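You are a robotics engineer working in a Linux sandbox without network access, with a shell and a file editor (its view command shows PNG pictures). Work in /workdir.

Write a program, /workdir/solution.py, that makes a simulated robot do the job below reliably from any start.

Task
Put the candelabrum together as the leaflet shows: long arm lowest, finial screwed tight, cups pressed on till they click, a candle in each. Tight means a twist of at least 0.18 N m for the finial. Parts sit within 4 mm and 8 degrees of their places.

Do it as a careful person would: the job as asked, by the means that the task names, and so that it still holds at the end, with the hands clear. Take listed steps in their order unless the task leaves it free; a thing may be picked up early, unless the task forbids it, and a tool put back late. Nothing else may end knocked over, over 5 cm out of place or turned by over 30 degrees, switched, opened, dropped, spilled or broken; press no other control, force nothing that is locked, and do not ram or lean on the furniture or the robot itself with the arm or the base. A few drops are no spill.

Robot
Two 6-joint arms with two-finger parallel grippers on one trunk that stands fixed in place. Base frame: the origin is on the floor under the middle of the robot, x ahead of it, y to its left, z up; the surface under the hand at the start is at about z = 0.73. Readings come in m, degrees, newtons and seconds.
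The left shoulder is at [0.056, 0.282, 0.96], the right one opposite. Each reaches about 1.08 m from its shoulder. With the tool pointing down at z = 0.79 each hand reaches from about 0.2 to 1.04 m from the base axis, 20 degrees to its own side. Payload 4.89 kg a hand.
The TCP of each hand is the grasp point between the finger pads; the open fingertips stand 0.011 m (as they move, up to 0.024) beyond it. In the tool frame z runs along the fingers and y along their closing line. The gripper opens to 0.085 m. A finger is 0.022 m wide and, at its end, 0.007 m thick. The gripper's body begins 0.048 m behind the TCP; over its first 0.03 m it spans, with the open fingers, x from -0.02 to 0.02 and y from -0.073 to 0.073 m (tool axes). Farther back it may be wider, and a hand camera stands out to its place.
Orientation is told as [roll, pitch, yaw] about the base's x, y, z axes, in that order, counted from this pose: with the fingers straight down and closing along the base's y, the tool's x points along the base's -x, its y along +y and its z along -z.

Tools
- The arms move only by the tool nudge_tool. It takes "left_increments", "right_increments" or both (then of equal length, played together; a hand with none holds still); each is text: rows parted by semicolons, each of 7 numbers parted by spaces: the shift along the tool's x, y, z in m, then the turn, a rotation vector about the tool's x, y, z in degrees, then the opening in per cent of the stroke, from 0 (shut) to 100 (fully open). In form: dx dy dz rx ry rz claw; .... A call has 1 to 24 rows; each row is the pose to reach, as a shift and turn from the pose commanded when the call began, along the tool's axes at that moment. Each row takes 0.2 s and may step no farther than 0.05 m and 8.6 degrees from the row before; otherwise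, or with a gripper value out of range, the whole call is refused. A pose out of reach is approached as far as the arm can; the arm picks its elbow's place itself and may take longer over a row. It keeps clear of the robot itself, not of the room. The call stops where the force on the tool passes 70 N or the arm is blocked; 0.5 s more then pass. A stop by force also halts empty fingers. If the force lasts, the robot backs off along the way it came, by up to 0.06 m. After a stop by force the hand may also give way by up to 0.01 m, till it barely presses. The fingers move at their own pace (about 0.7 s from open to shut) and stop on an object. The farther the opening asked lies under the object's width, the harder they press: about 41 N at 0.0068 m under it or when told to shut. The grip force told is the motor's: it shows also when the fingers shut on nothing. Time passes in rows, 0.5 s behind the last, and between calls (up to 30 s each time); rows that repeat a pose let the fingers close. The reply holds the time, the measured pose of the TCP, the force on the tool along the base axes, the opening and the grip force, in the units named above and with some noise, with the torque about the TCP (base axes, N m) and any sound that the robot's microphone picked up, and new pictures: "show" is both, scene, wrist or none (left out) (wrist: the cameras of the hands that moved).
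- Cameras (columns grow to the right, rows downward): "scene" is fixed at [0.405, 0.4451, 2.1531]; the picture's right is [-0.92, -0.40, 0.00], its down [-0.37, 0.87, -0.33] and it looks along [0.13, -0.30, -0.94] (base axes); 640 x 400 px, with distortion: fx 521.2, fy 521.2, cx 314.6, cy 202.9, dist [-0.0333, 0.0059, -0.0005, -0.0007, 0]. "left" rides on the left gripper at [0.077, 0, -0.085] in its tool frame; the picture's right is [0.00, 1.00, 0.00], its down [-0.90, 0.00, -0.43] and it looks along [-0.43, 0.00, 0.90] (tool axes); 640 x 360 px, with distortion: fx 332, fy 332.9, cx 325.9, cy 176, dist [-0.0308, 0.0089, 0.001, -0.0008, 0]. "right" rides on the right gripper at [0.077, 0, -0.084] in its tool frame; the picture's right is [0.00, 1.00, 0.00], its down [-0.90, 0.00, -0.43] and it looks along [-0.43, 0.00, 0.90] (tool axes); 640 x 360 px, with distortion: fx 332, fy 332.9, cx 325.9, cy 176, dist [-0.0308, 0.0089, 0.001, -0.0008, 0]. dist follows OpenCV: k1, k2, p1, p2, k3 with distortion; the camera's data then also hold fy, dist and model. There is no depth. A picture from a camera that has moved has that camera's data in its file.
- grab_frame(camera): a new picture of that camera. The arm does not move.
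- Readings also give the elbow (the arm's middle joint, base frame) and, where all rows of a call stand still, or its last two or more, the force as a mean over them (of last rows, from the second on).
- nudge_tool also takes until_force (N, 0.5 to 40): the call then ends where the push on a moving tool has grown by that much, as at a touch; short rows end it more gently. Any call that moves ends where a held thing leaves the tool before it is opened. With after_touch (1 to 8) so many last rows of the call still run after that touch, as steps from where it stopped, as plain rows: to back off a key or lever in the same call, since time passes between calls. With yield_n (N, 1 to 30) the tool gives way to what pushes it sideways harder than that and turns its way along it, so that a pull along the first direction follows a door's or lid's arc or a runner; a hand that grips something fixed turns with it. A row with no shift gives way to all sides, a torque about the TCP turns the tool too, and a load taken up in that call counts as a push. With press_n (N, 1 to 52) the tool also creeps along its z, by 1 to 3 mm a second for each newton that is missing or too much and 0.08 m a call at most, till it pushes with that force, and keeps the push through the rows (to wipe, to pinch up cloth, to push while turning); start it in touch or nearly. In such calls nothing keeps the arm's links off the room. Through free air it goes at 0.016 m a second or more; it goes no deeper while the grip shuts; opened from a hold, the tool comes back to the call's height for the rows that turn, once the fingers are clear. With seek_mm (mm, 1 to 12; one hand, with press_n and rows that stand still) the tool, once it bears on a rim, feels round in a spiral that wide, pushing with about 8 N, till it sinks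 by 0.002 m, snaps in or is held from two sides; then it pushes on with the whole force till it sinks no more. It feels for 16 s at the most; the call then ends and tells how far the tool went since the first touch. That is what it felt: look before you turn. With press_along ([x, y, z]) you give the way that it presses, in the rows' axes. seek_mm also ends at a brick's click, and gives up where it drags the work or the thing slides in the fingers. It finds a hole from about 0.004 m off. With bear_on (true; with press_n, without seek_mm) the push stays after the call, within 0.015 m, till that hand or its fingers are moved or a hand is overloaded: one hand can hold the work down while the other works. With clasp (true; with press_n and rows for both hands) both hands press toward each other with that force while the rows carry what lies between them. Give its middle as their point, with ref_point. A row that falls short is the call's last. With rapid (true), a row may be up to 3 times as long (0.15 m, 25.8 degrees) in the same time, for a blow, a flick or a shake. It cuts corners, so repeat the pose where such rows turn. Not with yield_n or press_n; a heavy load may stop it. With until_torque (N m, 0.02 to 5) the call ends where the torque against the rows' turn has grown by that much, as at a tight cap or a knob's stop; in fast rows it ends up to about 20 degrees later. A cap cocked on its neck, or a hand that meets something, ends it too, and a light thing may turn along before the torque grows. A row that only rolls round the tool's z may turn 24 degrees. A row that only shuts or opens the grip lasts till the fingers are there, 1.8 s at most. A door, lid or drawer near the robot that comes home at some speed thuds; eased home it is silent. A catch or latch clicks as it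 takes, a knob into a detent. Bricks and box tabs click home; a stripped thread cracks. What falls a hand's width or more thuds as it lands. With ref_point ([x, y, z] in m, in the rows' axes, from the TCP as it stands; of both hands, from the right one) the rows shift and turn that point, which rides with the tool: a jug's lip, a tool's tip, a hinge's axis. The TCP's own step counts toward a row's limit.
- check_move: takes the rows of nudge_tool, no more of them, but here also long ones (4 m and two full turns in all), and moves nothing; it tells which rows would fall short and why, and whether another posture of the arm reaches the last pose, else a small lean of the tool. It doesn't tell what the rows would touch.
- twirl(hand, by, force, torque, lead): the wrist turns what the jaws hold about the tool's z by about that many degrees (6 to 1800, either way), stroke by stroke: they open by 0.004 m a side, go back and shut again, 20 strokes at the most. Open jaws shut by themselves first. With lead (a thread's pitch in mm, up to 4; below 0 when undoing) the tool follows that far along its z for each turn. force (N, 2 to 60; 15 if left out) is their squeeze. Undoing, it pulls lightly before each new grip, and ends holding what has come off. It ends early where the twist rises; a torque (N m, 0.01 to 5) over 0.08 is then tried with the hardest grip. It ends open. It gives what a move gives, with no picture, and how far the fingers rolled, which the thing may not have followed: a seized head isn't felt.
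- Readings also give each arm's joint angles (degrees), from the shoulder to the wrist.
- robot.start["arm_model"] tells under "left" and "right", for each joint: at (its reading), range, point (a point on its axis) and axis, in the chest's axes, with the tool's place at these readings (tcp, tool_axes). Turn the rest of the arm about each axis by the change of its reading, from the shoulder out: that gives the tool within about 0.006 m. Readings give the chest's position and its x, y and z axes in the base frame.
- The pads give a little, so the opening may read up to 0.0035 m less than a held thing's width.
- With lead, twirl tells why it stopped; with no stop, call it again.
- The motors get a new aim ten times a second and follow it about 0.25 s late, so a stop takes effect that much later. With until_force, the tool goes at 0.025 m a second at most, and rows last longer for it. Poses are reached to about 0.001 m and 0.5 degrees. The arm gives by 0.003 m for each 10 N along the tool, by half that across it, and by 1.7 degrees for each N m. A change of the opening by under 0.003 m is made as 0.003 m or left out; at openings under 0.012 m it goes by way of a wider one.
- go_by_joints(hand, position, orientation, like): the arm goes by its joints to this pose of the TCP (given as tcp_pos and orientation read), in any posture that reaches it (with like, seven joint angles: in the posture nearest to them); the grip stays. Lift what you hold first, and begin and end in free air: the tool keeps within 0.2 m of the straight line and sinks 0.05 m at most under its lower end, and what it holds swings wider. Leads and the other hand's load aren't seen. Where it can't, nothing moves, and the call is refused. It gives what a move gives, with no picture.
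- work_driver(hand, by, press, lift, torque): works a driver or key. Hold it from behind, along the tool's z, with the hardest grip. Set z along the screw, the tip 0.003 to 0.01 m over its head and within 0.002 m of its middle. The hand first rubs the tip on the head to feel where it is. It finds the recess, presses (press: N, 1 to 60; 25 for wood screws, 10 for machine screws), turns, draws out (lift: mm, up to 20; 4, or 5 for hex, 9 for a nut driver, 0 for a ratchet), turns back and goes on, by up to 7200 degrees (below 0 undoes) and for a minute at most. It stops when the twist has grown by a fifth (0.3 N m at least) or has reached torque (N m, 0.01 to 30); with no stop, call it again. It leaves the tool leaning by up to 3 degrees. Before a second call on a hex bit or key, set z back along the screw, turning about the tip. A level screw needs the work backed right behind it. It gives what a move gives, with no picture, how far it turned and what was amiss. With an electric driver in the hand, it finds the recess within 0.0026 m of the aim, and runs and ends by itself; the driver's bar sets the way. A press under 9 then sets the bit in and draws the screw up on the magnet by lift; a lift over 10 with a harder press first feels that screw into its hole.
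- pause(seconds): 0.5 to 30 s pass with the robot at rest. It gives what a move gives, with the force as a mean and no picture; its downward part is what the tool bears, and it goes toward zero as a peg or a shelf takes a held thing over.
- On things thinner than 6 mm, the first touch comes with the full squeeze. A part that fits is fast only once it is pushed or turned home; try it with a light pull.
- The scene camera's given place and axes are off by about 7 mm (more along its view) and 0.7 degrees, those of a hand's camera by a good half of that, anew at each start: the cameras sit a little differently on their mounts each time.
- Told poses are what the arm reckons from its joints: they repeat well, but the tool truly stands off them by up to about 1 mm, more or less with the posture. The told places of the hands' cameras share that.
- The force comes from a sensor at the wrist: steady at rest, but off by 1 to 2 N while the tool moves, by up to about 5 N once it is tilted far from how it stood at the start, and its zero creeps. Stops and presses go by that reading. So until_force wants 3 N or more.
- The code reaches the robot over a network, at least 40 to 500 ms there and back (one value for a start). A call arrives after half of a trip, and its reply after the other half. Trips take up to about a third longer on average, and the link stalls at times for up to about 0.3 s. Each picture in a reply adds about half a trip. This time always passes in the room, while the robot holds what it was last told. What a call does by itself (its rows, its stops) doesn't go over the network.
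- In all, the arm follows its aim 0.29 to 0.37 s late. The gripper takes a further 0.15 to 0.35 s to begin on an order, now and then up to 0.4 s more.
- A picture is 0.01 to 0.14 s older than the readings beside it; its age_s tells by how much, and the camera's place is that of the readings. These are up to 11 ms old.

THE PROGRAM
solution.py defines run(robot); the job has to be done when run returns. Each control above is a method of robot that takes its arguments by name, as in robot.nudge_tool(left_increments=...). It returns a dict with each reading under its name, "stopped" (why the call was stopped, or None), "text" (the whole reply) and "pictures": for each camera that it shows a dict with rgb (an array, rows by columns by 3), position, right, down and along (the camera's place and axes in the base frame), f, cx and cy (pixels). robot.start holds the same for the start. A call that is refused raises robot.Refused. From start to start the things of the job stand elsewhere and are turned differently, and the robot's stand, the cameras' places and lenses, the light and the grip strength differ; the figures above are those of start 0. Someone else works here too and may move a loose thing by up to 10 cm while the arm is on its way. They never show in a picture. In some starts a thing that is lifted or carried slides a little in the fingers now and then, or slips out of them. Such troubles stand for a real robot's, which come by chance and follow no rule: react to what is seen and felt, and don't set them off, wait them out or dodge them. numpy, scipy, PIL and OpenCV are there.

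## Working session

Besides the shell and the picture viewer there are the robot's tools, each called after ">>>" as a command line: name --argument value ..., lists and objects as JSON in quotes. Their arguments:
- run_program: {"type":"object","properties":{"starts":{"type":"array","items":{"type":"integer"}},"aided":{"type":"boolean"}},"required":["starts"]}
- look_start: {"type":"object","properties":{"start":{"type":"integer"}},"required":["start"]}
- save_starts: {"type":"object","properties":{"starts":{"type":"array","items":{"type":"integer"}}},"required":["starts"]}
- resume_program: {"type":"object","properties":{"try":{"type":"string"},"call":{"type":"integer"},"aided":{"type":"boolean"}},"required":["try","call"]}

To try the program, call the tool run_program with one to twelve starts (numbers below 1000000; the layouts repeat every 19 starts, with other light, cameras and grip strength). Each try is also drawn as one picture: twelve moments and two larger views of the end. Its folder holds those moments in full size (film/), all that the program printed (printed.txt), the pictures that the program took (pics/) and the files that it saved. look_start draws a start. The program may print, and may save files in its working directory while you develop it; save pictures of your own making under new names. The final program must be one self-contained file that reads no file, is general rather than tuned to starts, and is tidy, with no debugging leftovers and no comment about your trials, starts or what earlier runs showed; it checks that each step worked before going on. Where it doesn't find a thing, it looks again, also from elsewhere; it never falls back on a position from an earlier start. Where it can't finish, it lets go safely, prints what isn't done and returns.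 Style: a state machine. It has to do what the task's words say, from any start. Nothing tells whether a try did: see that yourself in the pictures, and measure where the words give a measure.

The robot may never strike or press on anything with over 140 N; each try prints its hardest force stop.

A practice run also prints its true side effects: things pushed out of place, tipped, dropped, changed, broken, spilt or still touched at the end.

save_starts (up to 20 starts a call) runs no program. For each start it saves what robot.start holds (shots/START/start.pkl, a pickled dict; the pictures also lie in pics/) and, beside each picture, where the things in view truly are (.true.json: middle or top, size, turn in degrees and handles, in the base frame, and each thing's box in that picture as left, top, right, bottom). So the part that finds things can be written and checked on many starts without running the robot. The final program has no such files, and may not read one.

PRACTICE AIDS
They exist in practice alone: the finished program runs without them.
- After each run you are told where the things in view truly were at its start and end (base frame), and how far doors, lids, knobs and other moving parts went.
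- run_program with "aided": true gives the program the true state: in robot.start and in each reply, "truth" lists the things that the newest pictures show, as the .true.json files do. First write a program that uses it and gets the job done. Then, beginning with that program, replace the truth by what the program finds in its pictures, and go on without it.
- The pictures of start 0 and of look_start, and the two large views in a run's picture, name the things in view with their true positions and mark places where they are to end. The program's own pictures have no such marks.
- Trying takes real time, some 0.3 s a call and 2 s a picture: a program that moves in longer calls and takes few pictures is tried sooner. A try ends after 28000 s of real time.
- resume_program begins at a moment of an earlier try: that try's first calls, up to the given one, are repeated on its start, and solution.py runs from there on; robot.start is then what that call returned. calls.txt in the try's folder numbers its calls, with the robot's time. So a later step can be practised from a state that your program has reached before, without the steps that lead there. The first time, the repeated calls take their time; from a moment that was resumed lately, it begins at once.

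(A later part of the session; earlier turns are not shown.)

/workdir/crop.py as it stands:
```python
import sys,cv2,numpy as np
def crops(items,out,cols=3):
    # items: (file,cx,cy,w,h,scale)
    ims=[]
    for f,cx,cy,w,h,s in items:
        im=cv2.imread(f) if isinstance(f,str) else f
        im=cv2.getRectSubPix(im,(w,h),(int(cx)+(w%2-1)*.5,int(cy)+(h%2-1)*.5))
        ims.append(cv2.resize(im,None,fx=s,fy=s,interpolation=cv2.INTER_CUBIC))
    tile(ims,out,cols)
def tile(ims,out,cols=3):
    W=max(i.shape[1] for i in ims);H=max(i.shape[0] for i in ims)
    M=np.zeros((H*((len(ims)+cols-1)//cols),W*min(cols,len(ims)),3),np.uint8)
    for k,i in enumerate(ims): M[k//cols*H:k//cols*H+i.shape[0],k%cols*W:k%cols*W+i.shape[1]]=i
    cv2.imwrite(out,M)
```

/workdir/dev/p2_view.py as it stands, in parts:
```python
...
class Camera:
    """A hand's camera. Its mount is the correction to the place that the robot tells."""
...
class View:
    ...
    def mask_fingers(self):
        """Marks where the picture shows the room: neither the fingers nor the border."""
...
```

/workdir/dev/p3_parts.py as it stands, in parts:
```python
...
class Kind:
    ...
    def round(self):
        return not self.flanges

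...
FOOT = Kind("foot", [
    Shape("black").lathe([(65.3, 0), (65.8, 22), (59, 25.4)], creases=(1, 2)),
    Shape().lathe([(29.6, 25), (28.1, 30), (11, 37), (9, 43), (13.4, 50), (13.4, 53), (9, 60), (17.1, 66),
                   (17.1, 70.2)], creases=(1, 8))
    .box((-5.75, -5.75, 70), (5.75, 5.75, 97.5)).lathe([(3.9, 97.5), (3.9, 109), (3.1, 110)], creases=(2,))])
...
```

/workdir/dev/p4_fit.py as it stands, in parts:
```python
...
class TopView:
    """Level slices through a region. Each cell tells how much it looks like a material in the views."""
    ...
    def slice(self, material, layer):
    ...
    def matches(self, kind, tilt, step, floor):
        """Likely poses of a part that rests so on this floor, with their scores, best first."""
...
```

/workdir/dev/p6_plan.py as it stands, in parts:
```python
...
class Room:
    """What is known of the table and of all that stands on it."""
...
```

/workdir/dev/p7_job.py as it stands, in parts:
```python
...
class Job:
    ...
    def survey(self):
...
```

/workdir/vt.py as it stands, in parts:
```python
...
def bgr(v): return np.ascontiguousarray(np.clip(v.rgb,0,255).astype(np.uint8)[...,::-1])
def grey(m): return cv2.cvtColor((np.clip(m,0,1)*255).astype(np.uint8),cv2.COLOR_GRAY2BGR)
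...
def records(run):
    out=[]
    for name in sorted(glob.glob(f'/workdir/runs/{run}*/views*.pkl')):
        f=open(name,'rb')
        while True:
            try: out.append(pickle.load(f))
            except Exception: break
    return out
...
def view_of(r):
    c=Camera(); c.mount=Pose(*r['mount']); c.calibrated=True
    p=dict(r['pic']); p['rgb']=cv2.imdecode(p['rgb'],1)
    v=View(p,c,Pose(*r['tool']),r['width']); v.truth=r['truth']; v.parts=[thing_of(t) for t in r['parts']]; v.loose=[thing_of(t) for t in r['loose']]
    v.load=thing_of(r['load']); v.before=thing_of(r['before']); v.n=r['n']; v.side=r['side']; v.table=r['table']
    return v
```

```bash
cd /workdir && cat vt.py; ls runs/019_start201; cat runs/019_start201/log.txt; cat runs/019_start201/printed.txt | head -30
```

```text
# offline helpers
import pickle,glob,os,sys,json,time
for f in sorted(glob.glob('/workdir/dev/p[1-7]_*.py')): exec(compile(open(f).read(),f,'exec'))
from crop import tile
np.set_printoptions(precision=3,suppress=True,linewidth=200)
STARTS=[int(f.split('start')[1].split('/')[0]) for f in sorted(glob.glob('/workdir/runs/01[45]_*/data.pkl'))]
def load(start):
    data,truth=pickle.load(open(glob.glob(f'/workdir/runs/01[45]_start{start}/data.pkl')[0],'rb'))
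    cams={s:Camera() for s in('left','right')}; V=[]
    for tag,side,p,R,pos,w in data:
        v=View(p,cams[side],Pose(R,pos),w); v.tag=tag; v.side=side; V.append(v)
    return V,cams,truth
def rpy(r,p,y): return Rotation.from_euler('xyz',[r,p,y],degrees=True).as_matrix()@POINTING_DOWN
def snap(run,tag,hand,cam=None):
    p,truth,last=pickle.load(open(glob.glob(f'/workdir/runs/{run:03d}_*/snap_{tag}.pkl')[0],'rb'))
    v=View(p,cam or Camera(),Pose(rpy(*last[hand+'_orientation']),last[hand+'_tcp_pos']),min(.085,last[hand+'_grip_width'])); v.side=hand; v.truth=truth
    return v
def bgr(v): return np.ascontiguousarray(np.clip(v.rgb,0,255).astype(np.uint8)[...,::-1])
def grey(m): return cv2.cvtColor((np.clip(m,0,1)*255).astype(np.uint8),cv2.COLOR_GRAY2BGR)
def overlay(v,things,size=450,pad=15,whole=False):
    cs=[Contour(s,t.pose,v,[(o,u.pose) for u in things for o in u.kind.pieces if o is not s]) for t in things for s in t.kind.pieces]
    P=np.vstack([c.pixels for c in cs]+[np.zeros((0,2))])
    if len(P)==0: whole=True
    if whole: lo,hi=np.zeros(2,int),np.array(v.size)
    else: lo=np.maximum(P.min(0)-pad,0).astype(int); hi=np.minimum(P.max(0)+pad,v.size).astype(int)
    scale=size/max(hi-lo)
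    im=cv2.resize(bgr(v)[lo[1]:hi[1],lo[0]:hi[0]],None,fx=scale,fy=scale,interpolation=cv2.INTER_CUBIC)
    for c in cs:
        for p,o in zip(c.pixels,c.outline):
            q=((p-lo+0.5)*scale-0.5)*16
            cv2.circle(im,(int(q[0]),int(q[1])),14,(0,255,0) if o else (255,255,0),-1,cv2.LINE_AA,4)
    return im
NAMES={'candelabrum foot':'foot','candle cup':'cup','dinner candle':'candle'}
def loadcal(s):
    res=pickle.load(open('/workdir/mounts.pkl','rb')); V,cams,truth=load(s)
    for side in cams:
        R,p,fp=res[s,side]; cams[side].mount=Pose(R,p); cams[side].calibrated=True
    for v in V: v.mask_fingers()
    f=[t for t in truth if t['name']=='candelabrum foot'][0]
    return V,cams,truth,Thing(FOOT,Pose(turn(EZ,f['yaw']),(res[s,'left'][2]+res[s,'right'][2])/2))
def versus(t,truth):
    c=[u for u in truth if NAMES.get(u['name'],u['name'])==t.kind.name]
    u=min(c,key=lambda u:norm(t.middle-u['centre'])); e=(t.middle-u['centre'])*1000
    if norm(e)>15: return None,'FALSE at %s tilt %.0f'%(t.middle,t.tilt)
    if 'arm' in t.kind.name: dy=wrap(heading(t.pose.x)-u['yaw'],180)
    else: dy=wrap(heading(t.pose.z)+90-u['yaw']) if u['tilt']>20 else 0
    return u,'err %s yaw %.0f tilt %.0f/%d'%(e.round(1),dy,t.tilt,u['tilt'])
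KINDS={k.name:k for k in (FOOT,*LOOSE_KINDS)}
def records(run):
    out=[]
    for name in sorted(glob.glob(f'/workdir/runs/{run}*/views*.pkl')):
        f=open(name,'rb')
        while True:
            try: out.append(pickle.load(f))
            except Exception: break
    return out
def thing_of(r): return r and Thing(KINDS[r[0]],Pose(r[1],r[2]))
def view_of(r):
    c=Camera(); c.mount=Pose(*r['mount']); c.calibrated=True
    p=dict(r['pic']); p['rgb']=cv2.imdecode(p['rgb'],1)
    v=View(p,c,Pose(*r['tool']),r['width']); v.truth=r['truth']; v.parts=[thing_of(t) for t in r['parts']]; v.loose=[thing_of(t) for t in r['loose']]
    v.load=thing_of(r['load']); v.before=thing_of(r['before']); v.n=r['n']; v.side=r['side']; v.table=r['table']
    return v
calls.txt
film
film.png
log.txt
pics
printed.txt
solution.py
views0.pkl
views1.pkl
SURVEY #0 t=0 cpu=0
!! TROUBLE #61 v18 SURVEY the foot is not in sight
RECOVER #61 t=94 cpu=2
SURVEY #61 t=94 cpu=2
!! TROUBLE #158 v45 SURVEY the pictures of the foot do not agree
RECOVER #158 t=324 cpu=37
SURVEY #161 t=335 cpu=37
!! TROUBLE #218 v61 SURVEY the foot is not in sight
RECOVER #218 t=443 cpu=39
SURVEY #218 t=443 cpu=39
!! TROUBLE #278 v79 SURVEY the foot is not in sight
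RECOVER #278 t=554 cpu=41
SURVEY #278 t=554 cpu=41
!! TROUBLE #375 v106 SURVEY the pictures of the foot do not agree
RECOVER #375 t=755 cpu=46
SURVEY #378 t=764 cpu=46
!! TROUBLE #435 v122 SURVEY the foot is not in sight
RECOVER #435 t=871 cpu=47
SURVEY #435 t=871 cpu=47
!! TROUBLE #495 v140 SURVEY the foot is not in sight
FINISH #495 t=980 cpu=50
Trouble in the step 'look over the whole table': the foot is not in sight.
Trouble in the step 'look over the whole table': the pictures of the foot do not agree.
Trouble in the step 'look over the whole table': the foot is not in sight.
Trouble in the step 'look over the whole table': the foot is not in sight.
Trouble in the step 'look over the whole table': the pictures of the foot do not agree.
Trouble in the step 'look over the whole table': the foot is not in sight.
Trouble in the step 'look over the whole table': the foot is not in sight.
Not done: 1 x long arm not put on; 1 x short arm not put on; 1 x finial not put on; 4 x drip pan not put on; 4 x cup not put on; 4 x candle not put on.
```

```bash
cd /workdir && ls runs/019_start204; tail -5 runs/019_start204/log.txt; tail -5 runs/019_start204/calls.txt; cat runs/019_start204/printed.txt; echo; head -30 runs/019_start206/log.txt
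```

```text
calls.txt
film
film.png
log.txt
pics
printed.txt
solution.py
views0.pkl
SURVEY #0 t=0 cpu=0
135 168.6 s nudge_tool
136 170.1 s nudge_tool
137 171.2 s pause
138 171.2 s grab_frame
139 174.6 s nudge_tool

SURVEY #0 t=0 cpu=0
!! TROUBLE #62 v18 SURVEY the foot cannot be seen from enough sides
RECOVER #62 t=74 cpu=2
SURVEY #62 t=74 cpu=2
!! TROUBLE #159 v45 SURVEY the pictures of the foot do not agree
RECOVER #159 t=250 cpu=50
SURVEY #162 t=264 cpu=50
   found [('drip pan', 0.91, 3), ('drip pan', 0.9, 4), ('cup', 0.88, 91), ('drip pan', 0.87, 4), ('finial', 0.84, 118), ('drip pan', 0.83, 4), ('candle', 0.75, 1), ('cup', 0.72, 2), ('candle', 0.72, 1), ('short arm', 0.72, 1), ('candle', 0.7, 0), ('cup', 0.69, 86), ('long arm', 0.67, 2), ('cup', 0.66, 90), ('candle', 0.65, 1)] table 0.7303 [774.9 70.4 730.3]
PLAN long arm tilt 2 left cost 7.0 [801.8 347.8 765.8] yaw 92 lean 12 -> seat [774.9 70.4 800.3]
APPROACH #300 t=497 cpu=79
   v81 seen long arm 0.72 [802.3 344.0 760.9] tilt 1 err [0.3 -0.0 -0.1] tilt 1/0 yaw 0.3 -> err [0.3 -0.0 -0.1] tilt 1/0 yaw 0.3
   v82 load same 0.00 score 0.80 moved [-0.0 0.1 -0.7] 0.4 deg err [0.2 0.2 0.5] tilt 1/0 yaw 0.2
CARRY #323 t=580 cpu=84
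   v83 load same 0.81 score 0.80 moved [0.0 0.0 0.0] 0.0 deg err [0.5 -0.0 0.6] tilt 2/0 yaw 0.1
INSERT #327 t=589 cpu=84
   v84 load same 0.42 score 0.87 moved [-1.0 -0.2 0.2] 3.4 deg err [0.2 -1.4 -0.5] tilt 4/2 yaw 0.2
   v84 follow 0.78 moved [-0.1 -0.2 -0.0] err [-0.2 -0.8 0.3] tilt 0/0 yaw 0.0
   v85 load same 0.98 score 0.87 moved [0.0 0.0 0.0] 0.0 deg err [0.8 -1.1 0.3] tilt 0/4 yaw -0.3
   v85 follow 0.79 moved [0.1 0.0 0.1] err [-0.1 -0.8 0.4] tilt 0/0 yaw 0.0
   touch above goal 28.3 lat [0.1 0.6] [-1.2, 0.4, -3.2]
   touch above goal 5.7 lat [-0.4 -0.1] [-0.6, 0.5, -2.7]
   v86 follow 0.80 moved [-0.1 -0.1 -0.0] err [-0.2 -0.9 0.4] tilt 0/0 yaw 0.3 0 yaw 0.3
   shows long arm on 0.83 err [-0.2 0.1 0.4] tilt 0/0 yaw 0.3
PLAN short arm tilt 1 left cost 5.4 [731.7 374.4 766.0] yaw -73 lean -0 -> seat [774.8 70.1 814.4]
APPROACH #344 t=616 cpu=85
   v88 seen short arm 0.69 [731.7 374.8 766.5] tilt 0 err [-0.3 -0.2 0.5] tilt 0/0 yaw -0.2 -> err [-0.3 -0.2 0.5] tilt 0/0 yaw -0.2
PLAN short arm tilt 0 left cost 4.5 [731.7 374.8 763.8] yaw -73 lean -0 -> seat [774.8 70.1 814.4]
APPROACH #352 t=628 cpu=89
   v90 seen short arm 0.70 [731.8 374.7 766.7] tilt 0 err [-0.2 -0.3 0.7] tilt 0/0 yaw -0.2 -> err [-0.2 -0.3 0.7] tilt 0/0 yaw -0.2
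PLAN short arm tilt 0 left cost 4.5 [731.8 374.7 764.0] yaw -73 lean 0 -> seat [774.8 70.1 814.4]
```

```bash
cd /workdir && cat > a1.py <<'E'
from vt import *
R=records('019_start201')
V=[view_of(r) for r in R[:18]]
for v in V:
    f=[t for t in v.truth if 'foot' in t['name']]
    print(v.n,v.side,v.tool.p, f and f[0]['centre'])
sel=[v for v in V if any('foot' in t['name'] for t in v.truth)][:6]
tile([x for v in sel for x in (bgr(v),grey(v.maps['black']))],'v/a.png',4)
E
OMP_NUM_THREADS=1 python a1.py
```

```text
0 right [ 0.441 -0.5    1.04 ] [0.806, 0.001, 0.785]
1 right [ 0.61 -0.5   1.04] [0.806, 0.001, 0.785]
2 right [ 0.78  -0.501  1.041] [0.806, 0.001, 0.785]
3 right [ 0.78  -0.281  1.04 ] [0.806, 0.001, 0.785]
4 right [ 0.61 -0.28  1.04] [0.806, 0.001, 0.785]
5 right [ 0.44 -0.28  1.04] [0.806, 0.001, 0.785]
6 right [ 0.44 -0.06  1.04] [0.806, 0.001, 0.785]
7 right [ 0.61 -0.06  1.04] [0.806, 0.001, 0.785]
8 right [ 0.78 -0.06  1.04] [0.806, 0.001, 0.785]
9 left [0.44 0.5  1.04] [0.806, 0.001, 0.785]
10 left [0.61 0.5  1.04] [0.806, 0.001, 0.785]
11 left [0.78 0.5  1.04] [0.806, 0.001, 0.785]
12 left [0.78  0.281 1.04 ] [0.806, 0.001, 0.785]
13 left [0.611 0.28  1.04 ] [0.806, 0.001, 0.785]
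14 left [0.44 0.28 1.04] [0.806, 0.001, 0.785]
15 left [0.441 0.06  1.04 ] [0.806, 0.001, 0.785]
16 left [0.61  0.061 1.04 ] [0.806, 0.001, 0.785]
17 left [0.78 0.06 1.04] [0.806, 0.001, 0.785]
```

View /workdir/v/a.png

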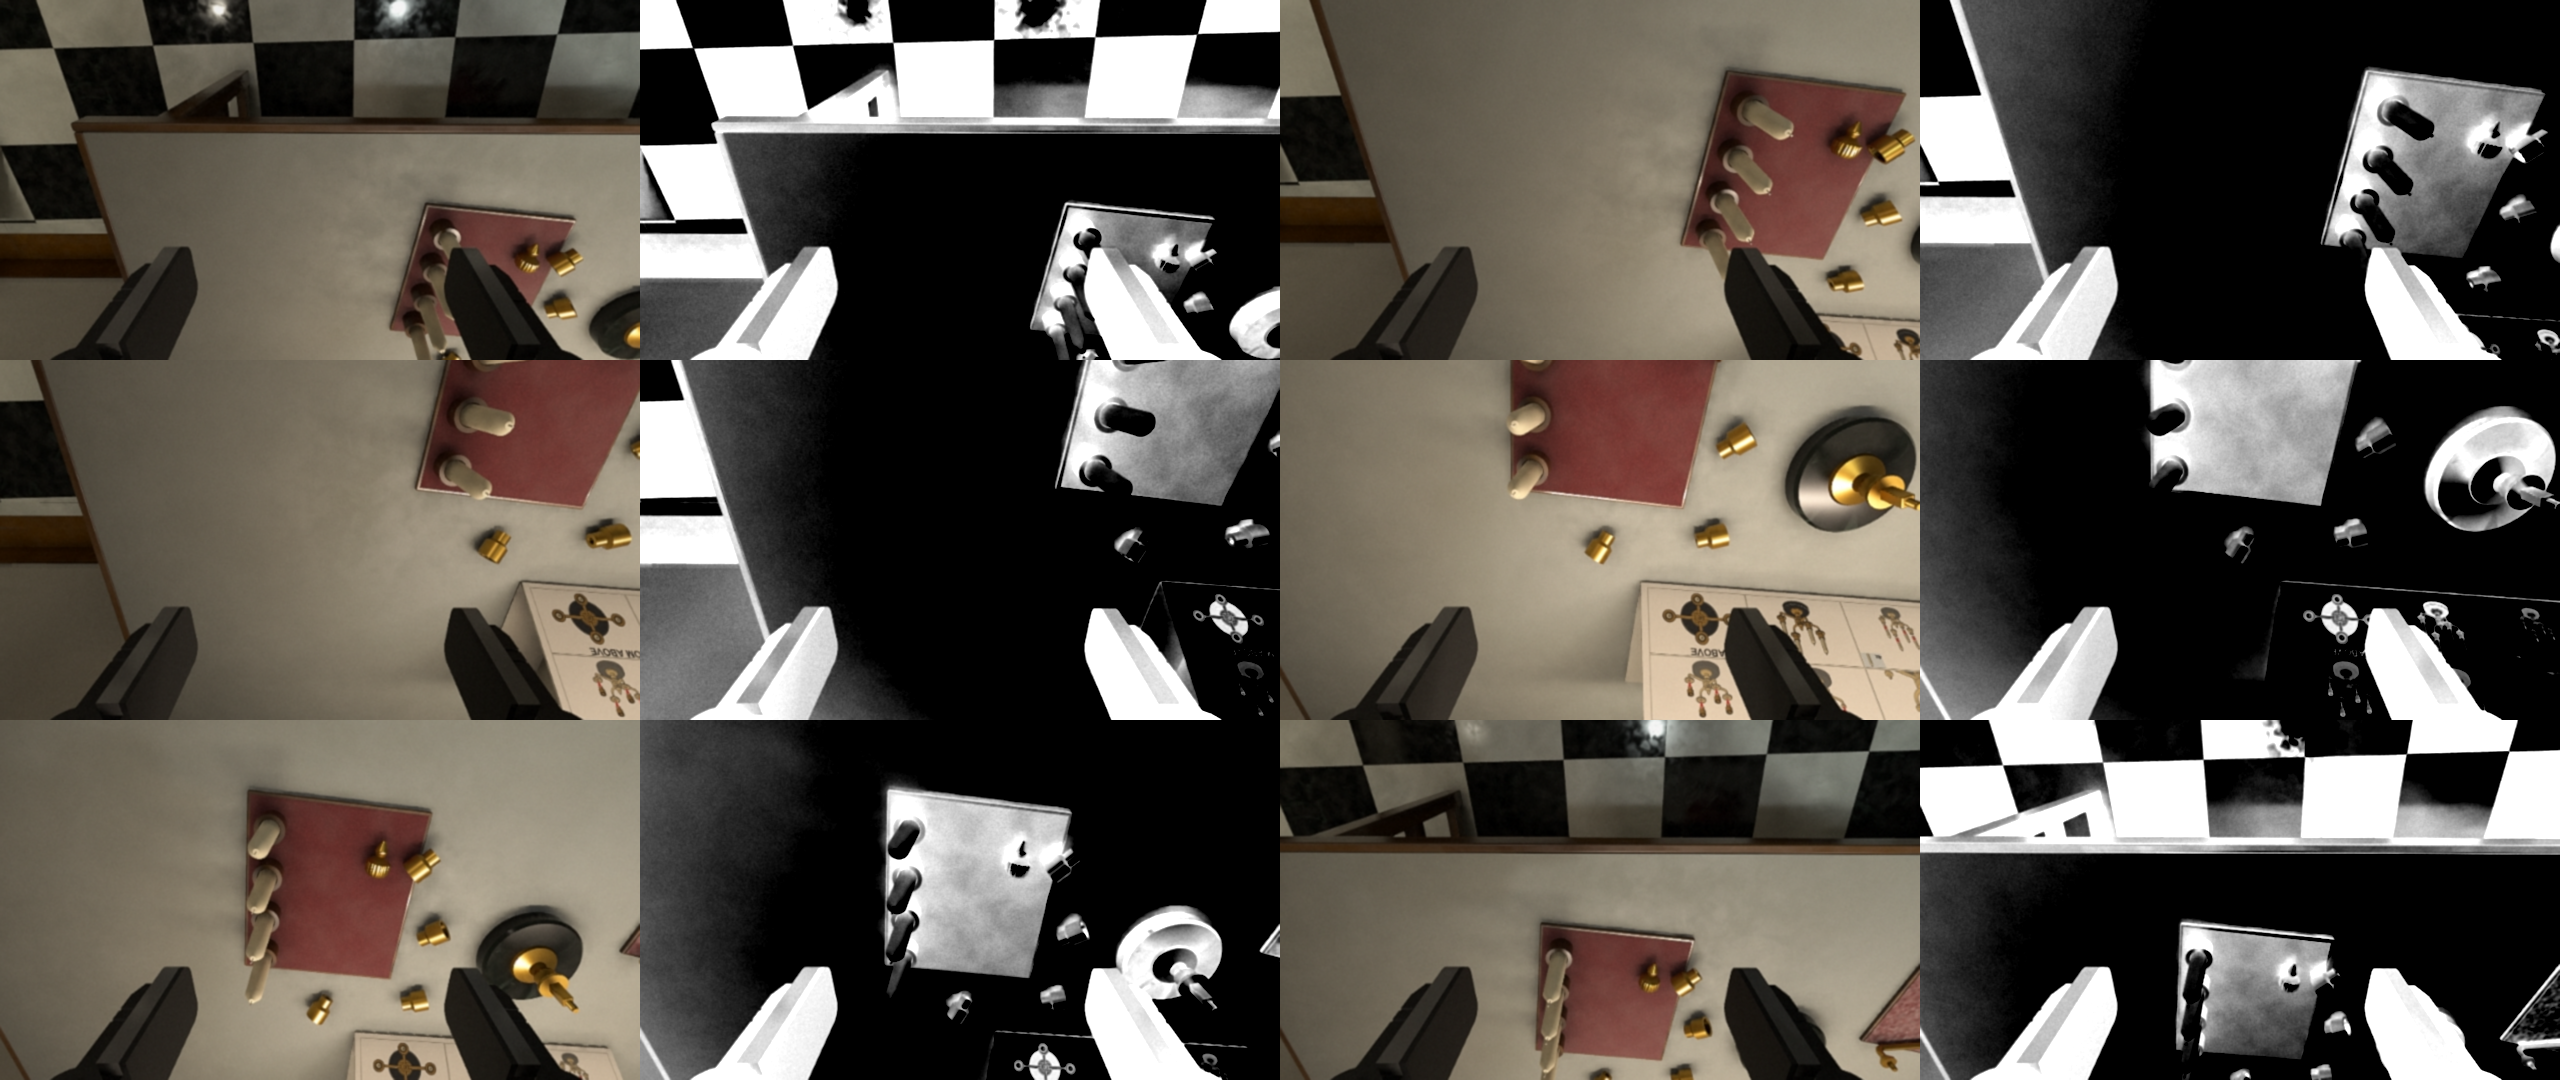

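```bash
cd /workdir && cat > a1.py <<'E'
from vt import *
R=records('019_start201')
V=[view_of(r) for r in R[:18]]
for v in V: v.camera.calibrated=False; v.mask_fingers()
top=TopView(V,Room.CENTRE,Room.HALF_SIZE)
print([(t.middle,t.score) for t in top.matches(FOOT,0,360,0.73)])
sel=[V[k] for k in (7,8,16,17)]
tile([grey(top.slice('black',round(z/top.LAYER))[250:550,100:400]) for z in (0.73,0.752)]+[grey(top.slice('brass',round(z/top.LAYER))[250:550,100:400]) for z in (0.76,0.8)],'v/b.png',4)
tile([x for v in sel for x in (bgr(v),grey(v.maps['black']))],'v/a.png',4)
E
OMP_NUM_THREADS=1 python a1.py; cat crop.py
```

```text
[]
import sys,cv2,numpy as np
def crops(items,out,cols=3):
    # items: (file,cx,cy,w,h,scale)
    ims=[]
    for f,cx,cy,w,h,s in items:
        im=cv2.imread(f) if isinstance(f,str) else f
        im=cv2.getRectSubPix(im,(w,h),(int(cx)+(w%2-1)*.5,int(cy)+(h%2-1)*.5))
        ims.append(cv2.resize(im,None,fx=s,fy=s,interpolation=cv2.INTER_CUBIC))
    tile(ims,out,cols)
def tile(ims,out,cols=3):
    W=max(i.shape[1] for i in ims);H=max(i.shape[0] for i in ims)
    M=np.zeros((H*((len(ims)+cols-1)//cols),W*min(cols,len(ims)),3),np.uint8)
    for k,i in enumerate(ims): M[k//cols*H:k//cols*H+i.shape[0],k%cols*W:k%cols*W+i.shape[1]]=i
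    cv2.imwrite(out,M)
```

View /workdir/v/a.png

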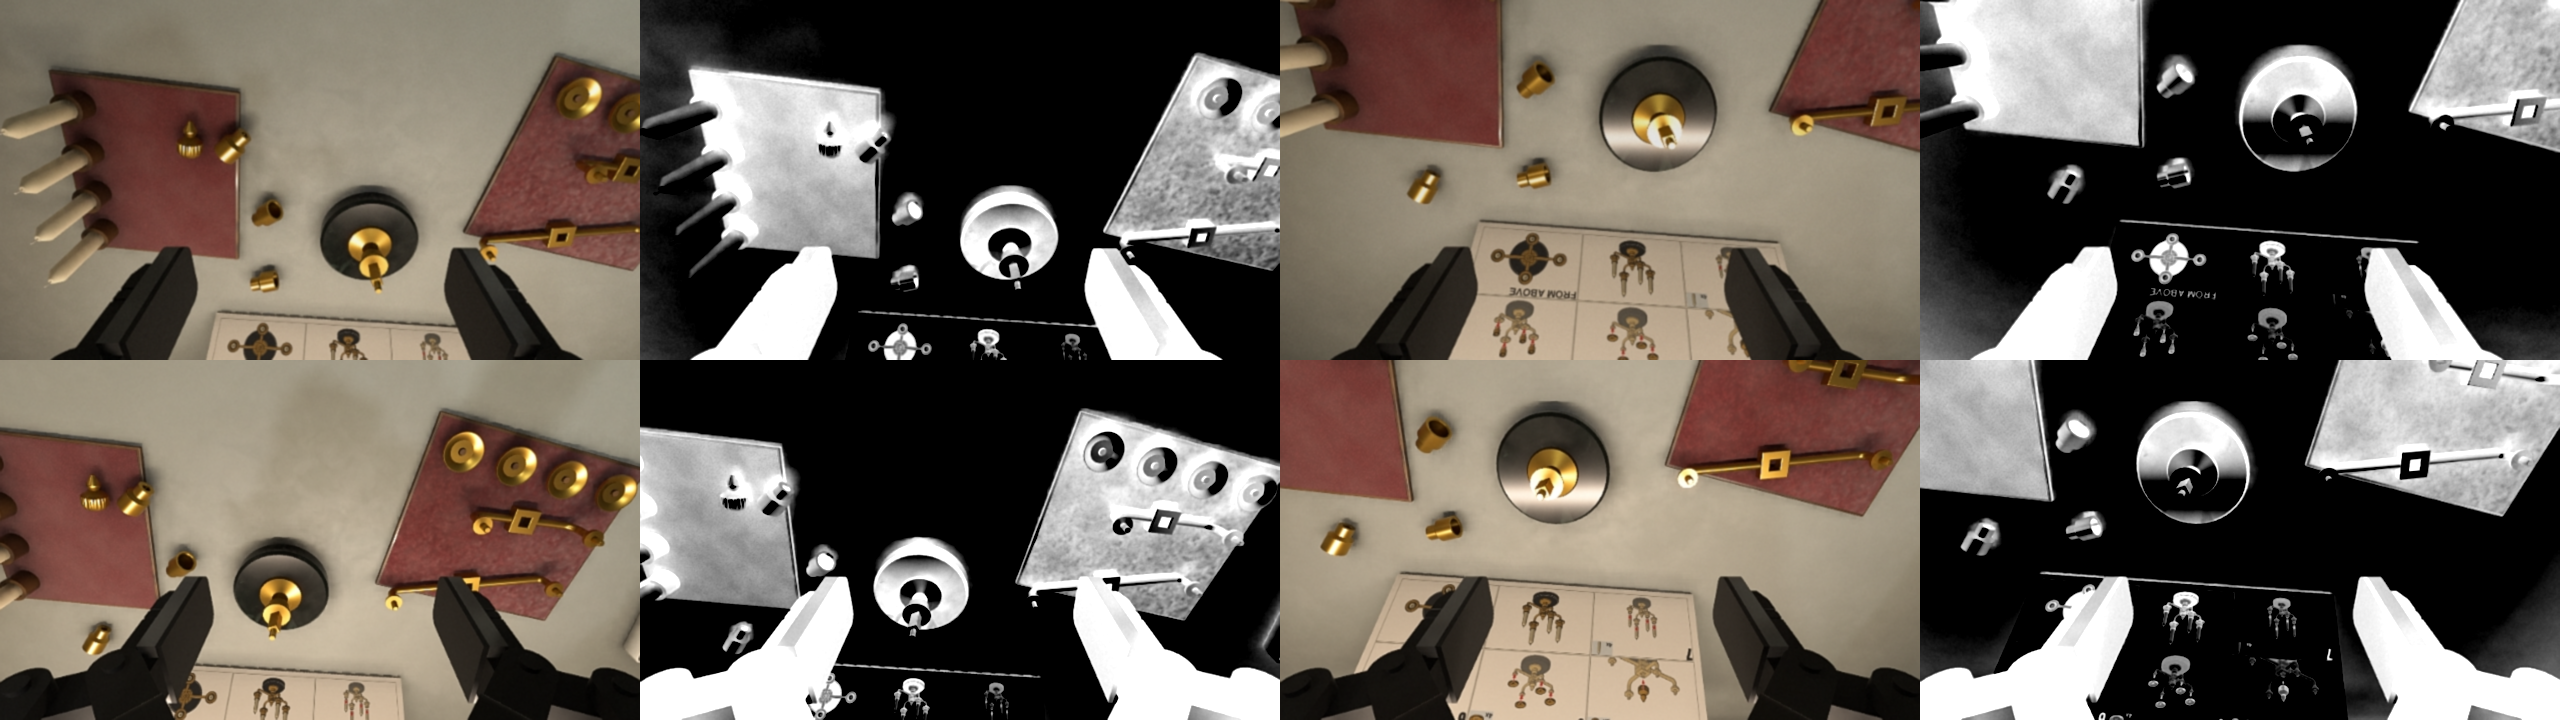

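View /workdir/v/b.png

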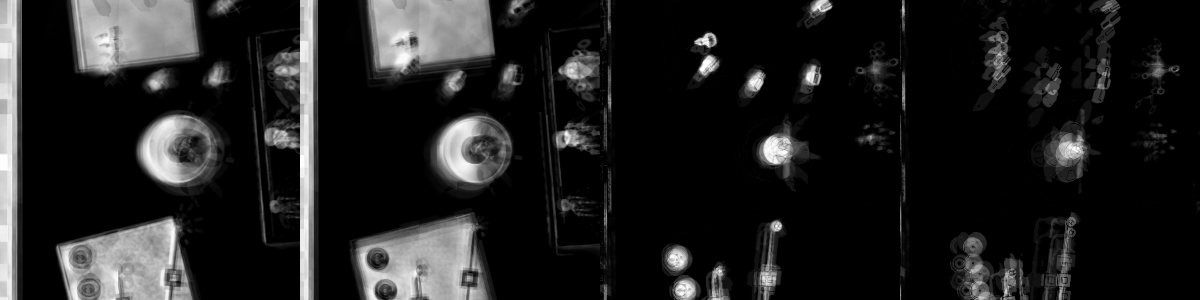

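```bash
cd /workdir && cat > a2.py <<'E'
from vt import *
for run,a,b in (('019_start201',34,45),('019_start206',34,45),('019_start204',18,45)):
    R=records(run)
    for r in R[a-3:b]:
        f=[t for t in r['truth'] if 'foot' in t['name']]
        print(run,r['n'],r['side'],r['call'],np.array(r['tool'][1]), f and f[0]['centre'], [p[2] for p in r['parts']])
E
OMP_NUM_THREADS=1 python a2.py | cut -c1-150
```

```text
019_start201 31 left 109 [0.571 0.34  1.04 ] [0.806, 0.001, 0.785] []
019_start201 32 left 112 [0.401 0.34  1.04 ] [0.806, 0.001, 0.785] []
019_start201 33 left 115 [0.4  0.12 1.04] [0.806, 0.001, 0.785] []
019_start201 34 left 118 [0.57 0.12 1.04] [0.806, 0.001, 0.785] []
019_start201 35 left 121 [0.74 0.12 1.04] [0.806, 0.001, 0.785] []
019_start201 36 left 126 [0.423 0.654 0.896] [0.806, 0.001, 0.785] [array([0.412, 0.64 , 0.73 ])]
019_start201 37 left 130 [0.506 0.58  0.91 ] [0.806, 0.001, 0.785] [array([0.412, 0.64 , 0.73 ])]
019_start201 38 left 133 [0.334 0.72  0.909] [0.806, 0.001, 0.785] [array([0.412, 0.64 , 0.73 ])]
019_start201 39 left 137 [0.379 0.572 0.9  ] [0.806, 0.001, 0.785] [array([0.412, 0.64 , 0.73 ])]
019_start201 40 left 141 [0.421 0.671 0.928] [0.806, 0.001, 0.785] [array([0.412, 0.64 , 0.73 ])]
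019_start201 41 left 145 [0.411 0.636 0.903] [0.806, 0.001, 0.785] [array([0.412, 0.64 , 0.73 ])]
019_start201 42 left 150 [0.352 0.594 0.9  ] [0.806, 0.001, 0.785] [array([0.412, 0.64 , 0.73 ])]
019_start201 43 left 154 [0.44  0.655 0.927] [0.806, 0.001, 0.785] [array([0.412, 0.64 , 0.73 ])]
019_start201 44 left 158 [0.409 0.639 0.903] [0.806, 0.001, 0.785] [array([0.412, 0.64 , 0.73 ])]
019_start206 31 left 110 [0.57 0.34 1.04] [0.775, 0.071, 0.785] [array([ 0.459, -0.701,  0.73 ])]
019_start206 32 left 113 [0.4  0.34 1.04] [0.775, 0.071, 0.785] [array([ 0.459, -0.701,  0.73 ])]
019_start206 33 left 116 [0.4  0.12 1.04] [0.775, 0.071, 0.785] [array([ 0.459, -0.701,  0.73 ])]
019_start206 34 left 119 [0.57 0.12 1.04] [0.775, 0.071, 0.785] [array([ 0.459, -0.701,  0.73 ])]
019_start206 35 left 122 [0.74 0.12 1.04] [0.775, 0.071, 0.785] [array([ 0.459, -0.701,  0.73 ])]
019_start206 36 left 127 [0.429 0.67  0.896] [0.775, 0.071, 0.785] [array([0.418, 0.656, 0.73 ])]
019_start206 37 left 131 [0.513 0.598 0.909] [0.775, 0.071, 0.785] [array([0.418, 0.656, 0.73 ])]
019_start206 38 left 134 [0.34  0.736 0.909] [0.775, 0.071, 0.785] [array([0.418, 0.656, 0.73 ])]
019_start206 39 left 138 [0.387 0.588 0.899] [0.775, 0.071, 0.785] [array([0.418, 0.656, 0.73 ])]
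019_start206 40 left 142 [0.427 0.687 0.927] [0.775, 0.071, 0.785] [array([0.418, 0.656, 0.73 ])]
019_start206 41 left 146 [0.418 0.653 0.901] [0.775, 0.071, 0.785] [array([0.418, 0.656, 0.73 ])]
019_start206 42 left 151 [0.359 0.61  0.899] [0.775, 0.071, 0.785] [array([0.418, 0.656, 0.73 ])]
019_start206 43 left 155 [0.446 0.672 0.926] [0.775, 0.071, 0.785] [array([0.418, 0.656, 0.73 ])]
019_start206 44 left 159 [0.415 0.655 0.902] [0.775, 0.071, 0.785] [array([0.418, 0.656, 0.73 ])]
019_start204 15 left 55 [0.44 0.06 1.04] [0.768, -0.108, 0.785] []
019_start204 16 left 58 [0.61 0.06 1.04] [0.768, -0.108, 0.785] []
019_start204 17 left 61 [0.78  0.06  1.039] [0.768, -0.108, 0.785] []
019_start204 18 left 66 [ 0.78  -0.113  0.895] [0.768, -0.108, 0.785] [array([ 0.766, -0.105,  0.73 ])]
019_start204 19 left 70 [ 0.829 -0.013  0.909] [0.768, -0.108, 0.785] [array([ 0.766, -0.105,  0.73 ])]
019_start204 20 left 74 [ 0.682 -0.061  0.902] [0.768, -0.108, 0.785] [array([ 0.766, -0.105,  0.73 ])]
019_start204 21 left 78 [ 0.692 -0.086  0.899] [0.768, -0.108, 0.785] [array([ 0.766, -0.105,  0.73 ])]
019_start204 22 left 82 [ 0.797 -0.108  0.927] [0.768, -0.108, 0.785] [array([ 0.766, -0.105,  0.73 ])]
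019_start204 23 left 86 [ 0.762 -0.105  0.902] [0.768, -0.108, 0.785] [array([ 0.766, -0.105,  0.73 ])]
019_start204 24 left 91 [ 0.709 -0.054  0.899] [0.768, -0.108, 0.785] [array([ 0.766, -0.105,  0.73 ])]
019_start204 25 left 95 [ 0.785 -0.129  0.928] [0.768, -0.108, 0.785] [array([ 0.766, -0.105,  0.73 ])]
019_start204 26 left 99 [ 0.763 -0.102  0.902] [0.768, -0.108, 0.785] [array([ 0.766, -0.105,  0.73 ])]
019_start204 27 right 106 [ 0.783 -0.101  0.896] [0.768, -0.108, 0.785] [array([ 0.766, -0.105,  0.73 ])]
019_start204 28 right 110 [ 0.805 -0.209  0.91 ] [0.768, -0.108, 0.785] [array([ 0.766, -0.105,  0.73 ])]
019_start204 29 right 113 [0.751 0.005 0.909] [0.768, -0.108, 0.785] [array([ 0.766, -0.105,  0.73 ])]
019_start204 30 right 117 [ 0.675 -0.128  0.901] [0.768, -0.108, 0.785] [array([ 0.766, -0.105,  0.73 ])]
019_start204 31 right 121 [ 0.699 -0.141  0.899] [0.768, -0.108, 0.785] [array([ 0.766, -0.105,  0.73 ])]
019_start204 32 right 125 [ 0.791 -0.086  0.928] [0.768, -0.108, 0.785] [array([ 0.766, -0.105,  0.73 ])]
019_start204 33 right 129 [ 0.763 -0.108  0.902] [0.768, -0.108, 0.785] [array([ 0.766, -0.105,  0.73 ])]
019_start204 34 right 134 [ 0.69  -0.105  0.9  ] [0.768, -0.108, 0.785] [array([ 0.766, -0.105,  0.73 ])]
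019_start204 35 right 138 [ 0.797 -0.11   0.928] [0.768, -0.108, 0.785] [array([ 0.766, -0.105,  0.73 ])]
```

```bash
cd /workdir && cat > a3.py <<'E'
from vt import *
import resource
R=records('019_start204')
cams={s:Camera() for s in('left','right')}
V=[]
for r in R:
    v=view_of(r); v.camera=cams[v.side]; v.mask_fingers(); V.append(v)
print('mem',resource.getrusage(0).ru_maxrss/1e3)
class J(Job):
    def __init__(s):
        s.room=Room(); s.work=s.room.candelabrum; s.surveys=0
        class H: pass
        s.hands=[H(),H()]
        for h,n in zip(s.hands,('left','right')): h.camera=cams[n]; h.side=n
    def overview(s,h): return [v for v in V[:18] if v.side==h.side]
    def views_round(s,h,*a): return [v for v in V[18:] if v.side==h.side]
j=J(); t=time.time(); j.survey(); print(time.time()-t,[(t.kind.name,round(t.score,2)) for t in j.room.loose])
print('mem',resource.getrusage(0).ru_maxrss/1e3)
E
OMP_NUM_THREADS=1 timeout 500 python a3.py; free -m
```

```text
mem 447.288
17.587430000305176 [('cup', np.float64(0.89)), ('drip pan', np.float64(0.89)), ('drip pan', np.float64(0.89)), ('cup', np.float64(0.86)), ('drip pan', np.float64(0.85)), ('drip pan', np.float64(0.84)), ('long arm', np.float64(0.78)), ('cup', np.float64(0.77)), ('short arm', np.float64(0.75)), ('finial', np.float64(0.74)), ('cup', np.float64(0.72)), ('candle', np.float64(0.71)), ('candle', np.float64(0.67)), ('candle', np.float64(0.67)), ('candle', np.float64(0.66))]
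mem 726.572
               total        used        free      shared  buff/cache   available
Mem:            3984         356        3304          13         556        3627
Swap:              0           0           0
```

```bash
cd /workdir && cat ed.py && grep -n "maps\[\|\.free" dev/p*.py | grep -v "self.maps\[name\]" | cut -c1-170
```

```text
def edit(p,*pairs):
    s=open(p).read()
    for a,b in pairs:
        assert s.count(a)==1,(p,a,s.count(a))
        s=s.replace(a,b)
    open(p,'w').write(s)
def between(p,a,b):
    s=open(p).read(); i=s.index(a); return s[i:s.index(b,i)] if b else s[i:]
dev/p2_view.py:58:        self.free = 1 - cv2.dilate(fingers, np.ones((margin, margin), np.uint8)).astype(np.float32)
dev/p2_view.py:59:        self.free[[0, 1, -2, -1]] = self.free[:, [0, 1, -2, -1]] = 0
dev/p2_view.py:66:            cv2.circle(self.free, (round(u), round(v)), round(radius), 0, -1)
dev/p2_view.py:103:        return sample(self.free, pixels) > 0.99
dev/p2_view.py:139:        like = sample(view.maps[self.shape.colour.replace("brass", "brass or shine")], line)
dev/p4_fit.py:75:        self.weights = [(np.maximum(-view.rays(px)[:, 2], 0) ** 3).reshape(view.free.shape).astype(np.float32)
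dev/p4_fit.py:76:                        * view.free for view, px in zip(views, pixels)]
dev/p4_fit.py:85:                total += cv2.warpPerspective(cv2.merge([view.maps[material] * weight, weight]), warp, self.size,
dev/p4_fit.py:190:        keys, codes = sift.detectAndCompute(grey, view.free.astype(np.uint8))
dev/p7_job.py:339:        if (sample(view.maps["table"], probes)[view.shows(probes)] < 0.3).sum() > 10:
```

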